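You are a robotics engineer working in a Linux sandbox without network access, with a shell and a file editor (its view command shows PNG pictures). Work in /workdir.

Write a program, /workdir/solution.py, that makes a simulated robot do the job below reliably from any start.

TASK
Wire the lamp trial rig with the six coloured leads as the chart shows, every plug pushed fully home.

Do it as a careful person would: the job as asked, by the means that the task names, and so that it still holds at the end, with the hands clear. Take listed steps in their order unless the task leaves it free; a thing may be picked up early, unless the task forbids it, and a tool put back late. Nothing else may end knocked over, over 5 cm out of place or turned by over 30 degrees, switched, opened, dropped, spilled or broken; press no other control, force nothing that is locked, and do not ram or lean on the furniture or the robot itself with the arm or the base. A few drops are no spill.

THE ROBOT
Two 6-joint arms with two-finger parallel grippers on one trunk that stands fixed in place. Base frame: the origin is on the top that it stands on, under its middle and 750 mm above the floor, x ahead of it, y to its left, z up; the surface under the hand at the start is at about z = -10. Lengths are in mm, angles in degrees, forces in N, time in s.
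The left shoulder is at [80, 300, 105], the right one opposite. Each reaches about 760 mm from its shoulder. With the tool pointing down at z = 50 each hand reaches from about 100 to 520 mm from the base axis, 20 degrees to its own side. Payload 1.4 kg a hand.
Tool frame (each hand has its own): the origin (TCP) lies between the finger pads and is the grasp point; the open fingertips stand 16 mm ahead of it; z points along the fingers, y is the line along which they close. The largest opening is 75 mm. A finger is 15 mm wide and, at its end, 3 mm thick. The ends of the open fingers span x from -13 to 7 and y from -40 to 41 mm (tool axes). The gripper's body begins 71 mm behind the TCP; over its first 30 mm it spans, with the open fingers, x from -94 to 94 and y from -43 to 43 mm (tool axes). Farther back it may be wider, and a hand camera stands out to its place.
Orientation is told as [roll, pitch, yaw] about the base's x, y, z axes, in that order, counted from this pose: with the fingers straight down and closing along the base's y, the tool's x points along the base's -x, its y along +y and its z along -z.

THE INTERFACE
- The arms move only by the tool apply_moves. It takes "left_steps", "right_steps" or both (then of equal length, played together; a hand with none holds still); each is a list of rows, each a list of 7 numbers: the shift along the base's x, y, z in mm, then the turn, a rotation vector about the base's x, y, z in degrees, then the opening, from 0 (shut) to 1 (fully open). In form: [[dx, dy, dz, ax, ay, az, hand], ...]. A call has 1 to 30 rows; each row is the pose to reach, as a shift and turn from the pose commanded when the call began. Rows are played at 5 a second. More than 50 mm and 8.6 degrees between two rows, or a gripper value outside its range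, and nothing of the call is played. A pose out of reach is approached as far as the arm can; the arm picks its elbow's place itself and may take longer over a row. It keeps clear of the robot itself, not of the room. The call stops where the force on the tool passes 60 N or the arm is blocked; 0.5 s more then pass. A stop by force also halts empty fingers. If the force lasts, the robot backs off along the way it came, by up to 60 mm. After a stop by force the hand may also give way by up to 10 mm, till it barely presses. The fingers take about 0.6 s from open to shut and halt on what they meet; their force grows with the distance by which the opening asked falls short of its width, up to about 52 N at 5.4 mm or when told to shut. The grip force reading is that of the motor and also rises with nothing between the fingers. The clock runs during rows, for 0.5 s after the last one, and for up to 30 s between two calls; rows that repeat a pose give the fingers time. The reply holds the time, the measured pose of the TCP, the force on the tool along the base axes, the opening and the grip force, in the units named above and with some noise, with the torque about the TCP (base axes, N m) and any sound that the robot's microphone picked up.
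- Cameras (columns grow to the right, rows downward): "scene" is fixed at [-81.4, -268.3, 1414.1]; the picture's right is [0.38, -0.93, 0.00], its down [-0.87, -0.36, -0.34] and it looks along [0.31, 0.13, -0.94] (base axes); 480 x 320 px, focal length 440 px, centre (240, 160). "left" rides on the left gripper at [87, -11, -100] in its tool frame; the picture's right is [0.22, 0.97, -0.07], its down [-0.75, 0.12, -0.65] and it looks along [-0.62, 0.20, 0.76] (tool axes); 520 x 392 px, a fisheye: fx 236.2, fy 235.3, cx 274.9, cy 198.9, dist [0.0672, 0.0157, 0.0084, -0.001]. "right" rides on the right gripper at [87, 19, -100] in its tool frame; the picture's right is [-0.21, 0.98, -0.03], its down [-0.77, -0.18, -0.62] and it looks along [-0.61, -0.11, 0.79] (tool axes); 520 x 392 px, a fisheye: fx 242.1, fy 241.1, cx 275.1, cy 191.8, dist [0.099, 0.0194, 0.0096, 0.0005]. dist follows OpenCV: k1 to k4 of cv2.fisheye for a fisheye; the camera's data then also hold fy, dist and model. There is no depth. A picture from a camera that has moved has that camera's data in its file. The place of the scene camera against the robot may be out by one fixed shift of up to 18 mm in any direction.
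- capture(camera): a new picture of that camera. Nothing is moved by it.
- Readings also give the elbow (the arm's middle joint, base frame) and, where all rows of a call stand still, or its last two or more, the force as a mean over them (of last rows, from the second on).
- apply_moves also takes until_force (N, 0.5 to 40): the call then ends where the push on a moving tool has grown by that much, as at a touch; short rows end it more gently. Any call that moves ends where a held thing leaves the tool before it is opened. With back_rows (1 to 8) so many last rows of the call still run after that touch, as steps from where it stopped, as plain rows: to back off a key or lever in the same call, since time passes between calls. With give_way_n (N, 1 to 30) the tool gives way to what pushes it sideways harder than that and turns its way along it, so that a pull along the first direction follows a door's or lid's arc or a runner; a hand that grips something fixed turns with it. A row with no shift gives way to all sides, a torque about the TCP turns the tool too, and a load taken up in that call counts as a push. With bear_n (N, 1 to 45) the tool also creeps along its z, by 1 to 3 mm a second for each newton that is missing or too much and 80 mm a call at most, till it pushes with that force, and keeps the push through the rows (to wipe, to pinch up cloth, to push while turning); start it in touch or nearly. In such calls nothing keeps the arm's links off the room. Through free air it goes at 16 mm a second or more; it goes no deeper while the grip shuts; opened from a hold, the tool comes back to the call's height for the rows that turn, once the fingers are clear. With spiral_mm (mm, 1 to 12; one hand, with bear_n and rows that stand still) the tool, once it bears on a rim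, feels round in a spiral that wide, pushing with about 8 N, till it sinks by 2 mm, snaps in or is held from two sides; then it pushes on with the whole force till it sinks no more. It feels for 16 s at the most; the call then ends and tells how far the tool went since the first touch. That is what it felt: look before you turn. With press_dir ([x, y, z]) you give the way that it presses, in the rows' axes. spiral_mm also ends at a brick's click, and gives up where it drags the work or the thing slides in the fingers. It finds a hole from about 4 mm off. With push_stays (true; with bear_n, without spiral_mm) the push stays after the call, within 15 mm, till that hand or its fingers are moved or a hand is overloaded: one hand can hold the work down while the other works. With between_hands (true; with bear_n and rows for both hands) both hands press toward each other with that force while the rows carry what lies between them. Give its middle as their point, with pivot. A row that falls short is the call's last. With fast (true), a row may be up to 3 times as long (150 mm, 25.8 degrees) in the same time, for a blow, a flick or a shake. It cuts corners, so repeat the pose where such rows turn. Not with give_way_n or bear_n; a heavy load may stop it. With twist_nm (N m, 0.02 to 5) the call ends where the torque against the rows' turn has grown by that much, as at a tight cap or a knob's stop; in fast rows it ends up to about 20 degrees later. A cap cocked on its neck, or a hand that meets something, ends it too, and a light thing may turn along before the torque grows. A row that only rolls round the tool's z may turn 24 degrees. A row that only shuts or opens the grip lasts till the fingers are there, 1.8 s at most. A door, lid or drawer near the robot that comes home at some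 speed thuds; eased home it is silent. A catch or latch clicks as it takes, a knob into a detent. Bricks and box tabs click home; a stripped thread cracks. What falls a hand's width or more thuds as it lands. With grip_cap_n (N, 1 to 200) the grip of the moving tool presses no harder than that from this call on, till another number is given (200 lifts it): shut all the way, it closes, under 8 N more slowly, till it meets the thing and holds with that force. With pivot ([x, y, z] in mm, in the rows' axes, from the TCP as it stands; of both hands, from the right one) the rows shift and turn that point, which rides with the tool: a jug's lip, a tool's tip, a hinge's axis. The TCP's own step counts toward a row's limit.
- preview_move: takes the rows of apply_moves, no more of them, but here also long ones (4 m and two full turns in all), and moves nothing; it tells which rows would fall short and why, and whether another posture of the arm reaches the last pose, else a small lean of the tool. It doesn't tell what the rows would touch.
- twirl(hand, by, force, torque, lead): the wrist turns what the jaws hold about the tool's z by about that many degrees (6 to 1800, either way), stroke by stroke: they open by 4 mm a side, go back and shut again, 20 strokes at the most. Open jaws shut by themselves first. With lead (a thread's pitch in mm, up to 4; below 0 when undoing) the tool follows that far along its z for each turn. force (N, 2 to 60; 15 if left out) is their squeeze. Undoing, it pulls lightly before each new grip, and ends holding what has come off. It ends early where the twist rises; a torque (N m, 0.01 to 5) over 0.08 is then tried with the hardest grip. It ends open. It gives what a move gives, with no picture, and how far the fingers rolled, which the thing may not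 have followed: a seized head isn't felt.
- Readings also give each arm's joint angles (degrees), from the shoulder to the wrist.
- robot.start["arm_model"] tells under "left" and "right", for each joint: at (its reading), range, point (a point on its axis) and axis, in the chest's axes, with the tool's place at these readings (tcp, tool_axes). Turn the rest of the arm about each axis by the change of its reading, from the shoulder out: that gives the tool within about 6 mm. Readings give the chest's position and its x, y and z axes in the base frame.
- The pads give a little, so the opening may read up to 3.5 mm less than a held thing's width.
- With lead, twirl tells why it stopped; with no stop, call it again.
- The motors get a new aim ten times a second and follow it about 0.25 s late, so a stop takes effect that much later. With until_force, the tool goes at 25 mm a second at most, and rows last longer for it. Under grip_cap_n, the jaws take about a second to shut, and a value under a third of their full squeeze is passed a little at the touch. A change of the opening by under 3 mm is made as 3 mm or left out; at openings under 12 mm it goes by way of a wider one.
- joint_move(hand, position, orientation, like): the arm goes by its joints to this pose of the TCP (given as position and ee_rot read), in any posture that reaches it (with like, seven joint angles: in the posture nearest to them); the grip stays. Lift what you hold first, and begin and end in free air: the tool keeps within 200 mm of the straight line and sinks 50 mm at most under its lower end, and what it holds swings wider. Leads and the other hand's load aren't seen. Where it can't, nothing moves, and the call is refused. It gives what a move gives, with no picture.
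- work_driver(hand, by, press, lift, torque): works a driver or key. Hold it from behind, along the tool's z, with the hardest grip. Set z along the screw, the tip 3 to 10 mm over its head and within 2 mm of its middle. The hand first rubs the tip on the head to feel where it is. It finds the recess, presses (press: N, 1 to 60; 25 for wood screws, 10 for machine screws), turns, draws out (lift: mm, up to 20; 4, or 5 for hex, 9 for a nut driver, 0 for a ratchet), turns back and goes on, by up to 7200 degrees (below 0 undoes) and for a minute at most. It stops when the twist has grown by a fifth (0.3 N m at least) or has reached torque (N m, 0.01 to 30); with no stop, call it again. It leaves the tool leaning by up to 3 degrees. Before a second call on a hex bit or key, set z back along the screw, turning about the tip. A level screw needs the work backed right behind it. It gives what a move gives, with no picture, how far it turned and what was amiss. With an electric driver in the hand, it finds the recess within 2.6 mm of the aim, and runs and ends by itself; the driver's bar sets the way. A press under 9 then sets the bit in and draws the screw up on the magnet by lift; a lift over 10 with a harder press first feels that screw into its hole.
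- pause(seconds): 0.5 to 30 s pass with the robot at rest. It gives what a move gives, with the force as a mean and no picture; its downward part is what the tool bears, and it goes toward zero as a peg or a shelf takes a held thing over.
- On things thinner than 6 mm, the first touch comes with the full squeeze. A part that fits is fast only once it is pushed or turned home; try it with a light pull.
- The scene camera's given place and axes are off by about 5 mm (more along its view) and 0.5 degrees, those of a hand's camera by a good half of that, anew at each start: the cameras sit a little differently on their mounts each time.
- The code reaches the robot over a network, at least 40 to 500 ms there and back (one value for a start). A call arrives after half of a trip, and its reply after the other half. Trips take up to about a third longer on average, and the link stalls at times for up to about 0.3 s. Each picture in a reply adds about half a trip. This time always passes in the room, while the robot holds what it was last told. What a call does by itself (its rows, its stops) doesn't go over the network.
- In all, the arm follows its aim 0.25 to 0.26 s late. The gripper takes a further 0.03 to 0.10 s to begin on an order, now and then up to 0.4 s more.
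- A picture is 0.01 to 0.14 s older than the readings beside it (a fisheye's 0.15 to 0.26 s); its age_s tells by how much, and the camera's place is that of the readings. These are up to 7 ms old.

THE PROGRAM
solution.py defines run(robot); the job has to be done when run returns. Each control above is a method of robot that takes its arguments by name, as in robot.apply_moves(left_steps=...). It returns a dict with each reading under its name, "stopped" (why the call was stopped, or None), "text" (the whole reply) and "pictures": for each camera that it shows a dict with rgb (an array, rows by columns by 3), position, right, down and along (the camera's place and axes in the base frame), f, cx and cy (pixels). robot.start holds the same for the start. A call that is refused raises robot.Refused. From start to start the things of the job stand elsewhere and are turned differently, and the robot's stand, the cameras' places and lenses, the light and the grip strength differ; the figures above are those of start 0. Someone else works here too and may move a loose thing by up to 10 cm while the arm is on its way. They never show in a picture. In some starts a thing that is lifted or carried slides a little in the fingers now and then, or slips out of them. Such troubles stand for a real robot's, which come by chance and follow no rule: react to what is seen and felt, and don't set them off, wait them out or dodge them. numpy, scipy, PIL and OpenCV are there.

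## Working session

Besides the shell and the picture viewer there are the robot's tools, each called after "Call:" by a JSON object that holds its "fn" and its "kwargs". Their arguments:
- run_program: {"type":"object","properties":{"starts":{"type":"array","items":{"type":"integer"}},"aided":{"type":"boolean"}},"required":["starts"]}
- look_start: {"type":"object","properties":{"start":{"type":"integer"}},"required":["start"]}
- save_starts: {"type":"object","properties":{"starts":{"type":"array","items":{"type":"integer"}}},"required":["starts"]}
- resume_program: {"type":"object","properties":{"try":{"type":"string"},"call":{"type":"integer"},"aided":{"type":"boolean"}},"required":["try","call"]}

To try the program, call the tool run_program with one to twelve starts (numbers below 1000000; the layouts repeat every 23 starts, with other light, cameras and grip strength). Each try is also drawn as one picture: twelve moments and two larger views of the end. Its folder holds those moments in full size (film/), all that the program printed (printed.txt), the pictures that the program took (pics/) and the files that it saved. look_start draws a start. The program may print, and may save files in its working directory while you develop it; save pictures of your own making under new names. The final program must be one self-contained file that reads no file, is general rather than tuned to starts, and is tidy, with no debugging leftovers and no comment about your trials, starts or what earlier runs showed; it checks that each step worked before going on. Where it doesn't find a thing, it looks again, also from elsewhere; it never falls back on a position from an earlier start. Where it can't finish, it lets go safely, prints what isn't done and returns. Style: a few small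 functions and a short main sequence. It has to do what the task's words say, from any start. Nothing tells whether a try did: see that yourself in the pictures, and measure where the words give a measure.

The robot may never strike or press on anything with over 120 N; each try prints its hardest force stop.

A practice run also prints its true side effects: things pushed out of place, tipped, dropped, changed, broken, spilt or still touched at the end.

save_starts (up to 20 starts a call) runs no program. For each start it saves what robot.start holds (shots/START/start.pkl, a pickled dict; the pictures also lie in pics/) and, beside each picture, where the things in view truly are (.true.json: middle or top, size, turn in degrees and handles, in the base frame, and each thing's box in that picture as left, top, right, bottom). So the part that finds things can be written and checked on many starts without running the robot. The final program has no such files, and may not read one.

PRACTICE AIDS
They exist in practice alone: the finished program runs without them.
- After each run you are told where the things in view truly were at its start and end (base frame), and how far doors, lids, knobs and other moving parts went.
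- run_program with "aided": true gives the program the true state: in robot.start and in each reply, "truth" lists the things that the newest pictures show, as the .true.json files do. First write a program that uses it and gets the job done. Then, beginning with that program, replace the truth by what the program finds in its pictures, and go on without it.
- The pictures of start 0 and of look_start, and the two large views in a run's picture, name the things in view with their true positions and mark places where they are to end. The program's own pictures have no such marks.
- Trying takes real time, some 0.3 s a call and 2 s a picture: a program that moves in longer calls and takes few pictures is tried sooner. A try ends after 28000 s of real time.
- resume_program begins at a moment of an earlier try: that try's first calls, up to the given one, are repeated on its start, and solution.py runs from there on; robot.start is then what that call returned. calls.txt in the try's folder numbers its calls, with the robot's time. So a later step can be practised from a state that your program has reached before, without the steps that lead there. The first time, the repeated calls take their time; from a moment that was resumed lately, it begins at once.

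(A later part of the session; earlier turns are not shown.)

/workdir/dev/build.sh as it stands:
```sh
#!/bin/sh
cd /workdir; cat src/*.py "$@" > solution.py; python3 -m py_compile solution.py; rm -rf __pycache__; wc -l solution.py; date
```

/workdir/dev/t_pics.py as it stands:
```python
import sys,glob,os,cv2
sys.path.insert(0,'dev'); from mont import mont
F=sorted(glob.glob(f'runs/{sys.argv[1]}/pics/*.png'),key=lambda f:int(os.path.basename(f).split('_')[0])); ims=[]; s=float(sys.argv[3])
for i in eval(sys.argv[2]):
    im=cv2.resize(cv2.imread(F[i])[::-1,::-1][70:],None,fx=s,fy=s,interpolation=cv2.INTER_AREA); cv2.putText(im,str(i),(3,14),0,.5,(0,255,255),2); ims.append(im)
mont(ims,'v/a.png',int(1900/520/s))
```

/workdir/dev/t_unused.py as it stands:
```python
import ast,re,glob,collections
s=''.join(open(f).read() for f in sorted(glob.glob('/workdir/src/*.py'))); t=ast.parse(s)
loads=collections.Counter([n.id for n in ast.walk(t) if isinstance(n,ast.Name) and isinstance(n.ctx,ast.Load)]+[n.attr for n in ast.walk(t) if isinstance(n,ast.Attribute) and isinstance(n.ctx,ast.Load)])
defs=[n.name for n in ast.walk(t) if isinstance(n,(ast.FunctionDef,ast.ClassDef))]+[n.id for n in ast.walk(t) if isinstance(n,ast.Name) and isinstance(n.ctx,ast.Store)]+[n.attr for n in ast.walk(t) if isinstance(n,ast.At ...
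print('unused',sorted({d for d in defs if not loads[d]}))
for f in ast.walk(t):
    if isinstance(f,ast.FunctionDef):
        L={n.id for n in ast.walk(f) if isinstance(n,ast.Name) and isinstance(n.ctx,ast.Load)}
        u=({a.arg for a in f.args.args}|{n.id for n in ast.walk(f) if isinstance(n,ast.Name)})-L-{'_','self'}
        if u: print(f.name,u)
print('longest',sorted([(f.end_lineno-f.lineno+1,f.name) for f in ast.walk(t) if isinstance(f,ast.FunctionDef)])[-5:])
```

View /workdir/v/a.png

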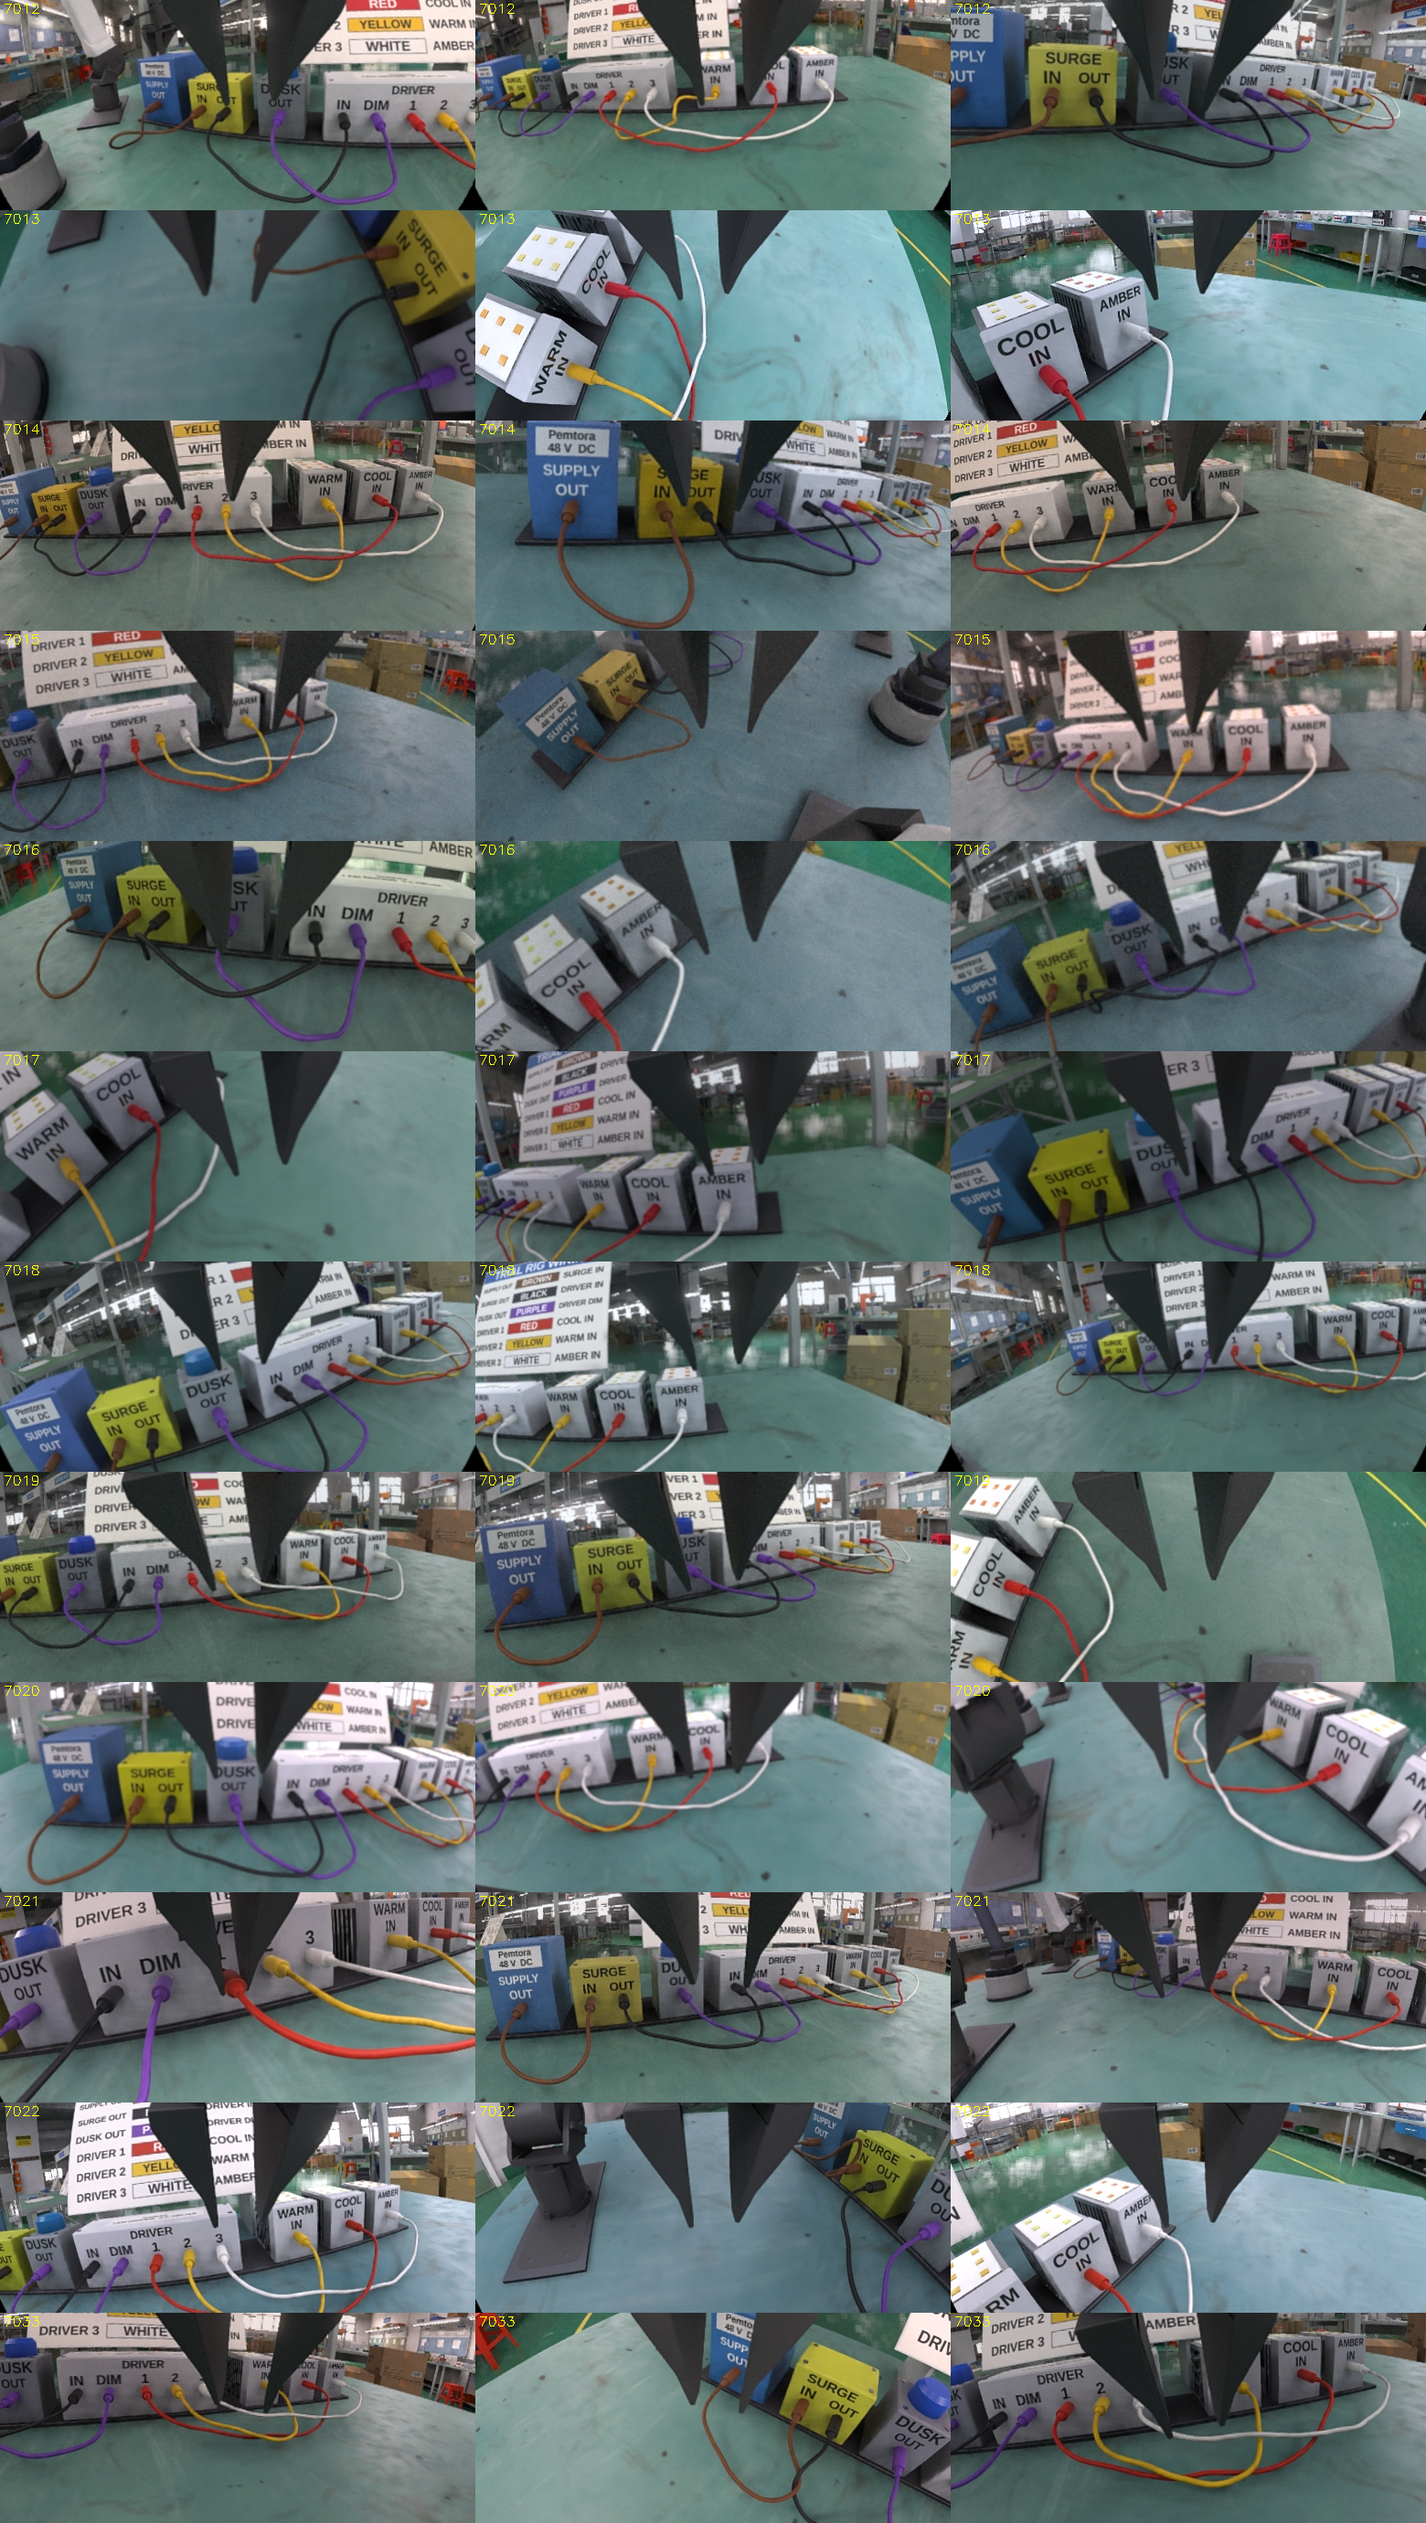

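```bash
cd /workdir && dev/build.sh; python3 dev/t_unused.py; awk 'length>120' solution.py; grep -n "open(\|pickle\|imread" solution.py; for r in runs/048_*; do echo "$(tail -1 $r/dev.txt) $(stat -c %y $r/dev.txt | cut -c12-19)"; done
```

```text
1573 solution.py
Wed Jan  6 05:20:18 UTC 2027
unused ['_', '__init__', 'run']
longest [(19, 'plug_in'), (20, 'see_held'), (22, 'spot_rig'), (23, 'next_steps'), (23, 'ways_to_drag')]
1337 1917 v158 end [] real 2075 22:59:52
 612  822 v95 end [] real 1173 22:43:51
 562  783 v87 end [] real 1164 22:44:10
 839 1010 v127 end [] real 1414 22:48:19
1869 2097 v234 end [] real 2467 23:05:23
 845 1082 v116 end [] real 1395 22:48:30
 553  826 v92 end [] real 1207 22:45:22
 622  808 v93 end [] real 1184 22:44:59
 718 1002 v98 end [] real 1364 22:47:33
 788 1022 v123 end [] real 1396 22:47:34
 932 1073 v137 end [] real 1497 22:49:43
 914 1180 v134 end [] real 1532 22:49:51
```

Call:
{"fn": "run_program", "kwargs": {"starts": [7023,7024,7025,7026,7027,7028,7029,7030,7031,7032,7034,7035]}}

```text
start 7023: the program ran to its end; ended at 977 s after 652 calls; force stops 0; side effects: none; picture: runs/049_start7023/film.png
truly, at the start (base frame, mm): brown rig lead middle [347.0, 6.0, 2.0]; brown lead plug middle [315.0, 118.0, 5.0], turned -114.0 degrees; brown lead plug middle [299.0, -126.0, 5.0], turned -27.0 degrees; black rig lead middle [182.0, 17.0, 2.0]; black lead plug middle [172.0, 162.0, 5.0], turned 19.0 degrees; purple rig lead middle [236.0, 50.0, 2.0]; purple lead plug middle [225.0, 183.0, 5.0], turned 13.0 degrees; red rig lead middle [210.0, -512.0, 3.0]; red lead plug middle [305.0, -665.0, 5.0], turned -116.0 degrees; yellow rig lead middle [303.0, -400.0, 2.0]; yellow lead plug middle [316.0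, -257.0, 5.0], turned -42.0 degrees; yellow lead plug middle [355.0, -544.0, 5.0], turned -156.0 degrees; white rig lead middle [215.0, -477.0, 3.0]
truly, at the end (base frame, mm): brown rig lead middle [313.0, 131.0, 25.0]; brown lead plug middle [389.0, 180.0, 39.0], turned -75.0 degrees; brown lead plug middle [389.0, 89.0, 40.0], turned 101.0 degrees; black rig lead middle [317.0, -34.0, 30.0]; black lead plug middle [390.0, 51.0, 40.0], turned -83.0 degrees; black lead plug middle [391.0, -112.0, 40.0], turned -91.0 degrees; purple rig lead middle [319.0, -99.0, 29.0]; purple lead plug middle [390.0, -28.0, 40.0], turned -70.0 degrees; purple lead plug middle [391.0, -151.0, 40.0], turned -99.0 degrees; red rig lead middle [314.0, -338.0, 20.0]; red lead plug middle [391.0, -195.0, 40.0], turned -89.0 degrees; yellow rig lead middle [317.0, -318.0, 26.0]; yellow lead plug middle [391.0, -234.0, 40.0], turned -75.0 degrees; white rig lead middle [320.0, -421.0, 27.0]; white lead plug middle [394.0, -569.0, 40.0], turned -95.0 degrees
All twelve plugs are home.

start 7024: the program ran to its end; ended at 914 s after 574 calls; force stops 0; side effects: none; picture: runs/049_start7024/film.png
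truly, at the start (base frame, mm): brown rig lead middle [347.0, 62.0, -7.0]; brown lead plug middle [342.0, 204.0, -3.0], turned -159.0 degrees; brown lead plug middle [352.0, -81.0, -3.0], turned 7.0 degrees; black rig lead middle [132.0, -5.0, -7.0]; black lead plug middle [119.0, 127.0, -3.0], turned -132.0 degrees; black lead plug middle [59.0, -138.0, -3.0], turned -37.0 degrees; purple rig lead middle [234.0, 77.0, -7.0]; purple lead plug middle [271.0, 214.0, -3.0], turned 150.0 degrees; purple lead plug middle [241.0, -66.0, -3.0], turned 3.0 degrees; red rig lead middle [136.0, -316.0, -7.0]; red lead plug middle [121.0, -121.0, -3.0], turned 16.0 degrees; red lead plug middle [54.0, -492.0, -3.0], turned 134.0 degrees; yellow rig lead middle [347.0, -432.0, -7.0]; yellow lead plug middle [342.0, -279.0, -3.0], turned 24.0 degrees; yellow lead plug middle [339.0, -587.0, -3.0], turned 11.0 degrees; white rig lead middle [269.0, -459.0, -7.0]
truly, at the end (base frame, mm): brown rig lead middle [312.0, 135.0, 21.0]; brown lead plug middle [390.0, 182.0, 33.0], turned -128.0 degrees; brown lead plug middle [387.0, 91.0, 32.0], turned 92.0 degrees; black rig lead middle [309.0, -29.0, 21.0]; black lead plug middle [386.0, 52.0, 32.0], turned 70.0 degrees; black lead plug middle [383.0, -109.0, 32.0], turned -90.0 degrees; purple rig lead middle [310.0, -91.0, 20.0]; purple lead plug middle [385.0, -26.0, 32.0], turned 88.0 degrees; purple lead plug middle [382.0, -148.0, 32.0], turned -88.0 degrees; red rig lead middle [299.0, -335.0, 16.0]; red lead plug middle [382.0, -193.0, 32.0], turned -89.0 degrees; red lead plug middle [377.0, -475.0, 32.0], turned -94.0 degrees; yellow rig lead middle [305.0, -311.0, 13.0]; yellow lead plug middle [380.0, -233.0,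 32.0], turned -87.0 degrees; yellow lead plug middle [379.0, -383.0, 32.0], turned -94.0 degrees; white rig lead middle [303.0, -417.0, 16.0]
All twelve plugs are home.

start 7025: the program ran to its end; ended at 820 s after 550 calls; force stops 0; side effects: none; picture: runs/049_start7025/film.png
truly, at the start (base frame, mm): brown rig lead middle [386.0, 128.0, -6.0]; brown lead plug middle [341.0, 257.0, -3.0], turned -150.0 degrees; brown lead plug middle [374.0, -12.0, -3.0], turned -1.0 degrees; black rig lead middle [123.0, 97.0, -6.0]; black lead plug middle [192.0, 221.0, -3.0], turned -45.0 degrees; purple rig lead middle [317.0, 88.0, -6.0]; purple lead plug middle [318.0, 229.0, -3.0], turned -169.0 degrees; purple lead plug middle [262.0, -43.0, -3.0], turned -36.0 degrees; red rig lead middle [194.0, -341.0, -6.0]; red lead plug middle [207.0, -170.0, -3.0], turned -132.0 degrees; red lead plug middle [76.0, -502.0, -3.0], turned -40.0 degrees; yellow rig lead middle [364.0, -317.0, -6.0]; yellow lead plug middle [316.0, -176.0, -3.0], turned -150.0 degrees; yellow lead plug middle [320.0, -445.0, -3.0], turned -60.0 degrees; white rig lead middle [234.0, -374.0, -6.0]; white lead plug middle [286.0, -182.0, -3.0], turned -14.0 degrees
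truly, at the end (base frame, mm): brown rig lead middle [361.0, 136.0, 28.0]; brown lead plug middle [443.0, 190.0, 33.0], turned -99.0 degrees; brown lead plug middle [434.0, 101.0, 32.0], turned 90.0 degrees; black rig lead middle [348.0, -15.0, 24.0]; black lead plug middle [430.0, 62.0, 32.0], turned -92.0 degrees; black lead plug middle [416.0, -98.0, 32.0], turned -96.0 degrees; purple rig lead middle [343.0, -74.0, 21.0]; purple lead plug middle [423.0, -16.0, 32.0], turned 77.0 degrees; purple lead plug middle [412.0, -137.0, 32.0], turned -99.0 degrees; red rig lead middle [317.0, -316.0, 15.0]; red lead plug middle [408.0, -182.0, 32.0], turned -92.0 degrees; red lead plug middle [383.0, -463.0, 32.0], turned -99.0 degrees; yellow rig lead middle [324.0, -294.0, 14.0]; yellow lead plug middle [404.0, -221.0, 32.0], turned -92.0 degrees; yellow lead plug middle [392.0, -371.0, 32.0], turned -97.0 degrees; white rig lead middle [314.0, -399.0, 16.0]
All twelve plugs are home.

start 7026: the program ran to its end; ended at 989 s after 586 calls; force stops 0; side effects: none; picture: runs/049_start7026/film.png
truly, at the start (base frame, mm): brown rig lead middle [287.0, 48.0, 2.0]; brown lead plug middle [361.0, 172.0, 6.0], turned -36.0 degrees; brown lead plug middle [287.0, -78.0, 6.0], turned 50.0 degrees; black rig lead middle [138.0, 46.0, 2.0]; black lead plug middle [204.0, 171.0, 6.0], turned -66.0 degrees; black lead plug middle [144.0, -107.0, 6.0], turned -172.0 degrees; purple rig lead middle [242.0, 132.0, 2.0]; purple lead plug middle [262.0, 276.0, 6.0], turned 161.0 degrees; purple lead plug middle [237.0, -13.0, 6.0], turned -12.0 degrees; red rig lead middle [210.0, -380.0, 2.0]; red lead plug middle [189.0, -220.0, 6.0], turned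 44.0 degrees; red lead plug middle [204.0, -562.0, 6.0], turned -156.0 degrees; yellow rig lead middle [356.0, -442.0, 2.0]; yellow lead plug middle [334.0, -297.0, 6.0], turned -154.0 degrees; yellow lead plug middle [333.0, -595.0, 6.0], turned -3.0 degrees; white rig lead middle [265.0, -363.0, 2.0]
truly, at the end (base frame, mm): brown rig lead middle [297.0, 155.0, 30.0]; brown lead plug middle [373.0, 199.0, 42.0], turned -86.0 degrees; brown lead plug middle [378.0, 109.0, 43.0], turned 95.0 degrees; black rig lead middle [309.0, -19.0, 33.0]; black lead plug middle [380.0, 68.0, 42.0], turned -84.0 degrees; black lead plug middle [390.0, -87.0, 43.0], turned -86.0 degrees; purple rig lead middle [315.0, -81.0, 29.0]; purple lead plug middle [385.0, -9.0, 42.0], turned 80.0 degrees; purple lead plug middle [392.0, -128.0, 42.0], turned -91.0 degrees; red rig lead middle [323.0, -325.0, 30.0]; red lead plug middle [395.0, -176.0, 42.0], turned -86.0 degrees; red lead plug middle [411.0, -457.0, 43.0], turned -85.0 degrees; yellow rig lead middle [326.0, -302.0, 26.0]; yellow lead plug middle [397.0, -217.0, 42.0], turned -85.0 degrees; yellow lead plug middle [406.0, -365.0, 42.0], turned 118.0 degrees; white rig lead middle [331.0, -408.0, 28.0]
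All twelve plugs are home.

start 7027: the program ran to its end; ended at 722 s after 518 calls; force stops 0; side effects: none; picture: runs/049_start7027/film.png
truly, at the start (base frame, mm): brown rig lead middle [283.0, 255.0, -1.0]; brown lead plug middle [293.0, 397.0, 2.0], turned 164.0 degrees; brown lead plug middle [349.0, 141.0, 2.0], turned 60.0 degrees; black rig lead middle [151.0, 59.0, -1.0]; black lead plug middle [159.0, 207.0, 2.0], turned 1.0 degrees; black lead plug middle [90.0, -80.0, 2.0], turned 118.0 degrees; purple rig lead middle [193.0, 212.0, -1.0]; purple lead plug middle [164.0, 350.0, 2.0], turned 166.0 degrees; purple lead plug middle [237.0, 74.0, 2.0], turned -160.0 degrees; red rig lead middle [237.0, -172.0, -1.0]; red lead plug middle [340.0, -13.0, 2.0], turned -55.0 degrees; red lead plug middle [248.0, -364.0, 2.0], turned -163.0 degrees; yellow rig lead middle [300.0, -197.0, -1.0]; yellow lead plug middle [346.0, -60.0, 2.0], turned -48.0 degrees; yellow lead plug middle [358.0, -321.0, 2.0], turned -125.0 degrees; white rig lead middle [236.0, -231.0, -2.0]
truly, at the end (base frame, mm): brown rig lead middle [314.0, 297.0, 30.0]; brown lead plug middle [388.0, 353.0, 40.0], turned 98.0 degrees; brown lead plug middle [396.0, 264.0, 40.0], turned -80.0 degrees; black rig lead middle [333.0, 134.0, 31.0]; black lead plug middle [401.0, 222.0, 39.0], turned -82.0 degrees; black lead plug middle [415.0, 69.0, 39.0], turned 153.0 degrees; purple rig lead middle [339.0, 72.0, 29.0]; purple lead plug middle [408.0, 146.0, 39.0], turned -83.0 degrees; purple lead plug middle [419.0, 27.0, 39.0], turned 122.0 degrees; red rig lead middle [356.0, -168.0, 20.0]; red lead plug middle [422.0, -21.0, 39.0], turned -83.0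 degrees; red lead plug middle [449.0, -301.0, 39.0], turned -85.0 degrees; yellow rig lead middle [358.0, -151.0, 26.0]; yellow lead plug middle [427.0, -63.0, 39.0], turned -79.0 degrees; yellow lead plug middle [441.0, -210.0, 39.0], turned -85.0 degrees; white rig lead middle [366.0, -256.0, 26.0]
All twelve plugs are home.

start 7028: the program ran to its end; ended at 1003 s after 738 calls; force stops 0; side effects: none; picture: runs/049_start7028/film.png
truly, at the start (base frame, mm): brown rig lead middle [303.0, 9.0, -5.0]; brown lead plug middle [288.0, 149.0, -2.0], turned -154.0 degrees; brown lead plug middle [268.0, -131.0, -2.0], turned -21.0 degrees; black rig lead middle [66.0, -36.0, -6.0]; black lead plug middle [87.0, 116.0, -2.0], turned 154.0 degrees; black lead plug middle [95.0, -185.0, -2.0], turned 18.0 degrees; purple rig lead middle [199.0, 77.0, -6.0]; purple lead plug middle [217.0, 218.0, -2.0], turned -22.0 degrees; purple lead plug middle [173.0, -61.0, -2.0], turned -31.0 degrees; red rig lead middle [184.0, -328.0, -6.0]; red lead plug middle [212.0, -124.0, -2.0], turned -8.0 degrees; red lead plug middle [153.0, -531.0, -2.0], turned 171.0 degrees; yellow rig lead middle [243.0, -440.0, -4.0]; yellow lead plug middle [311.0, -320.0, -2.0], turned 128.0 degrees; yellow lead plug middle [261.0, -574.0, -2.0], turned -2.0 degrees; white rig lead middle [224.0, -417.0, -6.0]
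truly, at the end (base frame, mm): brown rig lead middle [328.0, 124.0, 22.0]; brown lead plug middle [409.0, 166.0, 33.0], turned -92.0 degrees; brown lead plug middle [402.0, 76.0, 34.0], turned 89.0 degrees; black rig lead middle [318.0, -42.0, 23.0]; black lead plug middle [399.0, 36.0, 33.0], turned 3.0 degrees; black lead plug middle [388.0, -122.0, 34.0], turned -86.0 degrees; purple rig lead middle [315.0, -98.0, 21.0]; purple lead plug middle [394.0, -41.0, 33.0], turned -89.0 degrees; purple lead plug middle [385.0, -162.0, 34.0], turned -97.0 degrees; red rig lead middle [292.0, -345.0, 16.0]; red lead plug middle [382.0, -208.0, 33.0], turned -88.0 degrees; red lead plug middle [362.0, -489.0, 33.0], turned -99.0 degrees; yellow rig lead middle [299.0, -324.0, 15.0]; yellow lead plug middle [379.0, -248.0, 34.0], turned 84.0 degrees; yellow lead plug middle [368.0, -397.0, 33.0], turned -111.0 degrees; white rig lead middle [291.0, -427.0, 17.0]
All twelve plugs are home.

start 7029: the program ran to its end; ended at 1114 s after 824 calls; force stops 0; side effects: none; picture: runs/049_start7029/film.png
truly, at the start (base frame, mm): brown rig lead middle [355.0, 180.0, -7.0]; brown lead plug middle [277.0, 252.0, -3.0], turned -86.0 degrees; brown lead plug middle [342.0, 49.0, -3.0], turned -31.0 degrees; black rig lead middle [250.0, 67.0, -7.0]; black lead plug middle [162.0, 196.0, -3.0], turned 39.0 degrees; black lead plug middle [338.0, -62.0, -3.0], turned -156.0 degrees; purple rig lead middle [272.0, 134.0, -7.0]; purple lead plug middle [228.0, 274.0, -3.0], turned -172.0 degrees; purple lead plug middle [329.0, 0.0, -3.0], turned 29.0 degrees; red rig lead middle [185.0, -326.0, -6.0]; red lead plug middle [256.0, -146.0, -3.0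], turned -160.0 degrees; red lead plug middle [199.0, -520.0, -3.0], turned 169.0 degrees; yellow rig lead middle [373.0, -306.0, -7.0]; yellow lead plug middle [315.0, -178.0, -3.0], turned -139.0 degrees; yellow lead plug middle [326.0, -439.0, -3.0], turned -45.0 degrees; white rig lead middle [216.0, -208.0, -7.0]
truly, at the end (base frame, mm): brown rig lead middle [328.0, 188.0, 16.0]; brown lead plug middle [402.0, 240.0, 33.0], turned 87.0 degrees; brown lead plug middle [403.0, 151.0, 33.0], turned -89.0 degrees; black rig lead middle [328.0, 25.0, 24.0]; black lead plug middle [403.0, 110.0, 33.0], turned -87.0 degrees; black lead plug middle [405.0, -48.0, 33.0], turned -100.0 degrees; purple rig lead middle [330.0, -35.0, 21.0]; purple lead plug middle [404.0, 32.0, 33.0], turned 78.0 degrees; purple lead plug middle [406.0, -88.0, 33.0], turned -90.0 degrees; red rig lead middle [332.0, -278.0, 14.0]; red lead plug middle [407.0, -135.0, 33.0], turned -89.0 degrees; red lead plug middle [411.0, -417.0, 33.0], turned -142.0 degrees; yellow rig lead middle [338.0, -266.0, 22.0]; yellow lead plug middle [407.0, -175.0, 33.0], turned -81.0 degrees; yellow lead plug middle [410.0, -325.0, 33.0], turned -90.0 degrees; white rig lead middle [343.0, -357.0, 15.0]
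white lead: the plug slipped in the fingers
All twelve plugs are home.

start 7030: the program ran to its end; ended at 1761 s after 1241 calls; force stops 0; side effects: none; picture: runs/049_start7030/film.png
truly, at the start (base frame, mm): brown rig lead middle [317.0, 129.0, -3.0]; brown lead plug middle [329.0, 274.0, 1.0], turned -175.0 degrees; brown lead plug middle [307.0, -16.0, 1.0], turned -3.0 degrees; black rig lead middle [129.0, 112.0, -3.0]; black lead plug middle [130.0, 269.0, 1.0], turned 4.0 degrees; black lead plug middle [136.0, -43.0, 1.0], turned -163.0 degrees; purple rig lead middle [260.0, 182.0, -3.0]; purple lead plug middle [276.0, 327.0, 1.0], turned 162.0 degrees; purple lead plug middle [277.0, 38.0, 1.0], turned 8.0 degrees; red rig lead middle [244.0, -410.0, -3.0]; red lead plug middle [204.0, -213.0, 1.0], turned 6.0 degrees; red lead plug middle [324.0, -595.0, 1.0], turned -159.0 degrees; yellow rig lead middle [391.0, -302.0, -3.0]; yellow lead plug middle [367.0, -148.0, 1.0], turned -167.0 degrees; yellow lead plug middle [384.0, -453.0, 1.0], turned -26.0 degrees; white rig lead middle [290.0, -281.0, -3.0]
truly, at the end (base frame, mm): brown rig lead middle [387.0, 203.0, 46.0]; brown lead plug middle [401.0, 281.0, 38.0], turned -87.0 degrees; black rig lead middle [332.0, 66.0, 27.0]; black lead plug middle [404.0, 151.0, 37.0], turned -87.0 degrees; black lead plug middle [414.0, -4.0, 37.0], turned -94.0 degrees; purple rig lead middle [338.0, 6.0, 24.0]; purple lead plug middle [410.0, 74.0, 37.0], turned -67.0 degrees; purple lead plug middle [415.0, -45.0, 37.0], turned -89.0 degrees; red rig lead middle [346.0, -243.0, 28.0]; red lead plug middle [418.0, -93.0, 37.0], turned -87.0 degrees; red lead plug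 middle [431.0, -375.0, 38.0], turned -87.0 degrees; yellow rig lead middle [348.0, -219.0, 20.0]; yellow lead plug middle [420.0, -134.0, 37.0], turned 90.0 degrees; yellow lead plug middle [426.0, -283.0, 37.0], turned -89.0 degrees; white rig lead middle [351.0, -325.0, 22.0]; white lead plug middle [421.0, -176.0, 37.0], turned -83.0 degrees
black lead: the plug in SURGE OUT is not home
black lead: the plug in SURGE OUT is not home
black lead: the plug in SURGE OUT is not home
black lead: the plug in SURGE OUT is not home
black lead: the plug in SURGE OUT is not home
black lead: the plug in SURGE OUT is not home
black lead: the plug in SURGE OUT is not home
black lead: the plug in SURGE OUT is not home
black lead: the plug in SURGE OUT is not home
black lead: the plug in SURGE OUT is not home
black lead: the plug in SURGE OUT is not home
black lead: the plug in SURGE OUT is not home
black lead: the plug in SURGE OUT is not home
black lead: the plug in SURGE OUT is not home
black lead: the plug in SURGE OUT is not home
black lead: the plug in SURGE OUT is not home
black lead: the plug in SURGE OUT is not home
black lead: the plug in SURGE OUT is not home
black lead: the plug in SURGE OUT is not home
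black lead: the plug in SURGE OUT is not home
black lead: the plug in SURGE OUT is not home
black lead: the plug in SURGE OUT is not home
black lead: the plug in SURGE OUT is not home
black lead: the plug in SURGE OUT is not home
black lead: the plug in SURGE OUT is not home
black lead: the plug in SURGE OUT is not home
black lead: the plug in SURGE OUT is not home
black lead: the plug in SURGE OUT is not home
black lead: the plug in SURGE OUT is not home
black lead: the plug in SURGE OUT is not home
Not done: no plug is home in SURGE OUT.

start 7031: the program ran to its end; ended at 867 s after 576 calls; force stops 0; side effects: none; picture: runs/049_start7031/film.png
truly, at the start (base frame, mm): brown rig lead middle [326.0, 192.0, 1.0]; brown lead plug middle [269.0, 323.0, 5.0], turned -159.0 degrees; brown lead plug middle [349.0, 50.0, 5.0], turned 4.0 degrees; black rig lead middle [249.0, 111.0, 3.0]; black lead plug middle [163.0, 240.0, 5.0], turned 35.0 degrees; black lead plug middle [330.0, -22.0, 5.0], turned -149.0 degrees; purple rig lead middle [217.0, 142.0, 3.0]; purple lead plug middle [218.0, 280.0, 5.0], turned 11.0 degrees; red rig lead middle [175.0, -234.0, 1.0]; red lead plug middle [48.0, -78.0, 5.0], turned 51.0 degrees; red lead plug middle [261.0, -419.0, 5.0], turned -158.0 degrees; yellow rig lead middle [285.0, -247.0, 3.0]; yellow lead plug middle [329.0, -108.0, 5.0], turned -33.0 degrees; yellow lead plug middle [338.0, -370.0, 5.0], turned -121.0 degrees; white rig lead middle [296.0, -311.0, 1.0]; white lead plug middle [267.0, -108.0, 5.0], turned 177.0 degrees
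truly, at the end (base frame, mm): brown rig lead middle [303.0, 265.0, 30.0]; brown lead plug middle [377.0, 320.0, 40.0], turned -83.0 degrees; brown lead plug middle [383.0, 230.0, 40.0], turned 98.0 degrees; black rig lead middle [317.0, 101.0, 28.0]; black lead plug middle [386.0, 191.0, 40.0], turned -83.0 degrees; black lead plug middle [398.0, 31.0, 40.0], turned -92.0 degrees; purple rig lead middle [323.0, 40.0, 30.0]; purple lead plug middle [392.0, 113.0, 40.0], turned -85.0 degrees; purple lead plug middle [401.0, -9.0, 40.0], turned -86.0 degrees; red rig lead middle [336.0, -202.0, 23.0]; red lead plug middle [404.0, -54.0, 40.0], turned -83.0 degrees; red lead plug middle [425.0, -335.0, 40.0], turned -88.0 degrees; yellow rig lead middle [337.0, -179.0, 27.0]; yellow lead plug middle [407.0, -93.0, 40.0], turned -84.0 degrees; yellow lead plug middle [419.0, -243.0, 40.0], turned -86.0 degrees; white rig lead middle [347.0, -285.0, 26.0]
All twelve plugs are home.

start 7032: the program ran to its end; ended at 817 s after 704 calls; force stops 0; side effects: none; picture: runs/049_start7032/film.png
truly, at the start (base frame, mm): brown rig lead middle [373.0, 207.0, -6.0]; brown lead plug middle [408.0, 349.0, -3.0], turned 172.0 degrees; brown lead plug middle [344.0, 65.0, -3.0], turned -11.0 degrees; black rig lead middle [203.0, 191.0, -7.0]; black lead plug middle [217.0, 331.0, -3.0], turned -167.0 degrees; black lead plug middle [100.0, 84.0, -3.0], turned -60.0 degrees; purple rig lead middle [197.0, 210.0, -4.0]; purple lead plug middle [288.0, 304.0, -2.0], turned 134.0 degrees; purple lead plug middle [188.0, 78.0, -2.0], turned 8.0 degrees; red rig lead middle [207.0, -325.0, -7.0]; red lead plug middle [227.0, -131.0, -3.0], turned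 4.0 degrees; red lead plug middle [283.0, -480.0, -3.0], turned -111.0 degrees; yellow rig lead middle [387.0, -207.0, -6.0]; yellow lead plug middle [384.0, -57.0, -3.0], turned -3.0 degrees; yellow lead plug middle [378.0, -360.0, -3.0], turned 170.0 degrees; white rig lead middle [208.0, -213.0, -7.0]
truly, at the end (base frame, mm): brown rig lead middle [371.0, 302.0, 21.0]; brown lead plug middle [452.0, 343.0, 33.0], turned 82.0 degrees; brown lead plug middle [445.0, 254.0, 33.0], turned -97.0 degrees; black rig lead middle [359.0, 136.0, 23.0]; black lead plug middle [441.0, 213.0, 33.0], turned -90.0 degrees; black lead plug middle [429.0, 56.0, 33.0], turned 108.0 degrees; purple rig lead middle [357.0, 73.0, 21.0]; purple lead plug middle [436.0, 136.0, 33.0], turned -91.0 degrees; purple lead plug middle [426.0, 16.0, 33.0], turned -95.0 degrees; red rig lead middle [333.0, -165.0, 13.0]; red lead plug middle [423.0, -31.0, 33.0], turned -93.0 degrees; red lead plug middle [400.0, -312.0, 33.0], turned -96.0 degrees; yellow rig lead middle [340.0, -145.0, 18.0]; yellow lead plug middle [420.0, -71.0, 33.0], turned -88.0 degrees; yellow lead plug middle [408.0, -220.0, 33.0], turned -98.0 degrees; white rig lead middle [335.0, -245.0, 23.0]
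white lead: the right arm stopped: out of reach
white lead: the right arm stopped: out of reach
purple lead: the left arm stopped: out of reach
All twelve plugs are home.

start 7034: the program ran to its end; ended at 1606 s after 1012 calls; force stops 0; side effects: none; picture: runs/049_start7034/film.png
truly, at the start (base frame, mm): brown rig lead middle [297.0, 15.0, 2.0]; brown lead plug middle [297.0, 159.0, 5.0], turned 170.0 degrees; brown lead plug middle [345.0, -117.0, 5.0], turned 37.0 degrees; black rig lead middle [117.0, 3.0, 2.0]; purple rig lead middle [201.0, 31.0, 2.0]; red rig lead middle [246.0, -497.0, 3.0]; red lead plug middle [274.0, -298.0, 5.0], turned 3.0 degrees; red lead plug middle [301.0, -664.0, 5.0], turned -108.0 degrees; yellow rig lead middle [287.0, -431.0, 2.0]; yellow lead plug middle [312.0, -282.0, 5.0], turned -21.0 degrees; yellow lead plug middle [336.0, -564.0, 5.0], turned -129.0 degrees; white rig lead middle [238.0, -398.0, 2.0]; white lead plug middle [209.0, -201.0, 5.0], turned -154.0 degrees; white lead plug middle [304.0, -583.0, 5.0], turned -136.0 degrees
truly, at the end (base frame, mm): brown rig lead middle [310.0, 129.0, 29.0]; brown lead plug middle [384.0, 184.0, 40.0], turned -73.0 degrees; brown lead plug middle [390.0, 93.0, 40.0], turned 100.0 degrees; black rig lead middle [324.0, -35.0, 33.0]; black lead plug middle [392.0, 54.0, 41.0], turned -115.0 degrees; black lead plug middle [405.0, -106.0, 41.0], turned -82.0 degrees; purple rig lead middle [330.0, -96.0, 28.0]; purple lead plug middle [399.0, -24.0, 40.0], turned 90.0 degrees; purple lead plug middle [408.0, -145.0, 41.0], turned -85.0 degrees; red rig lead middle [364.0, -337.0, 30.0]; yellow rig lead middle [347.0, -318.0,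 25.0]; white rig lead middle [358.0, -421.0, 21.0]; white lead plug middle [417.0, -269.0, 40.0], turned 85.0 degrees; white lead plug middle [440.0, -563.0, 40.0], turned -89.0 degrees
red lead: the red plug is not where it was seen
red lead: the red plug is not where it was seen
red lead: the right arm stopped: out of reach
red lead: the plug didn't go into DRIVER 1
All twelve plugs are home.

start 7035: the program ran to its end; ended at 2748 s after 2094 calls; force stops 0; side effects: none; picture: runs/049_start7035/film.png
truly, at the start (base frame, mm): brown rig lead middle [228.0, -95.0, -2.0]; brown lead plug middle [323.0, -159.0, 2.0], turned 109.0 degrees; black rig lead middle [138.0, -236.0, -2.0]; black lead plug middle [173.0, -388.0, 2.0], turned -176.0 degrees; purple rig lead middle [195.0, -65.0, 0.0]; purple lead plug middle [223.0, -201.0, 2.0], turned -21.0 degrees; red rig lead middle [376.0, -360.0, -2.0]; red lead plug middle [205.0, -264.0, 2.0], turned 63.0 degrees; red lead plug middle [470.0, -526.0, 2.0], turned -177.0 degrees; yellow rig lead middle [561.0, -356.0, -2.0]; yellow lead plug middle [449.0, -255.0, 2.0], turned -126.0 degrees; yellow lead plug middle [627.0, -493.0, 2.0], turned 14.0 degrees; white rig lead middle [514.0, -427.0, -2.0]; white lead plug middle [397.0, -276.0, 2.0], turned -128.0 degrees; white lead plug middle [519.0, -618.0, 2.0], turned -23.0 degrees
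truly, at the end (base frame, mm): brown rig lead middle [192.0, 42.0, 27.0]; brown lead plug middle [176.0, 132.0, 37.0], turned 122.0 degrees; brown lead plug middle [238.0, 68.0, 39.0], turned -51.0 degrees; black rig lead middle [269.0, -73.0, 27.0]; black lead plug middle [267.0, 39.0, 38.0], turned 73.0 degrees; black lead plug middle [376.0, -75.0, 38.0], turned -44.0 degrees; purple rig lead middle [313.0, -116.0, 29.0]; purple lead plug middle [321.0, -17.0, 38.0], turned -17.0 degrees; purple lead plug middle [405.0, -103.0, 38.0], turned -47.0 degrees; red rig lead middle [482.0, -297.0, 23.0]; red lead plug middle [438.0, -136.0, 38.0], turned -41.0 degrees; red lead plug middle [635.0, -338.0, 38.0], turned 135.0 degrees; yellow rig lead middle [469.0, -275.0, 19.0]; yellow lead plug middle [466.0, -165.0, 38.0], turned -38.0 degrees; yellow lead plug middle [571.0, -272.0, 38.0], turned -46.0 degrees; white rig lead middle [550.0, -360.0, 24.0]
brown lead: the brown plug is not where it was seen
brown lead: no brown plug can be found and reached
brown lead: no brown plug can be found and reached
brown lead: no brown plug can be found and reached
brown lead: no brown plug can be found and reached
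brown lead: no brown plug can be found and reached
brown lead: no brown plug can be found and reached
brown lead: no brown plug can be found and reached
white lead: the white plug is not where it was seen
brown lead: no brown plug can be found and reached
brown lead: no brown plug can be found and reached
brown lead: no brown plug can be found and reached
brown lead: no brown plug can be found and reached
brown lead: no brown plug can be found and reached
brown lead: no brown plug can be found and reached
brown lead: no brown plug can be found and reached
brown lead: no brown plug can be found and reached
brown lead: no brown plug can be found and reached
brown lead: no brown plug can be found and reached
brown lead: no brown plug can be found and reached
brown lead: no brown plug can be found and reached
brown lead: no brown plug can be found and reached
brown lead: no brown plug can be found and reached
brown lead: no brown plug can be found and reached
brown lead: no brown plug can be found and reached
brown lead: no brown plug can be found and reached
brown lead: the brown plug was not gripped
brown lead: no brown plug can be found and reached
brown lead: the brown plug is not where it was seen
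brown lead: no brown plug can be found and reached
brown lead: the brown plug is not where it was seen
All twelve plugs are home.
```

```bash
cd /workdir; rm -rf dev/src_049; cp -r src dev/src_049; ls runs/049_start7030/pics | wc -l; python3 dev/t_pics.py 049_start7030 'range(24,84)' .58
```

```text
292
```

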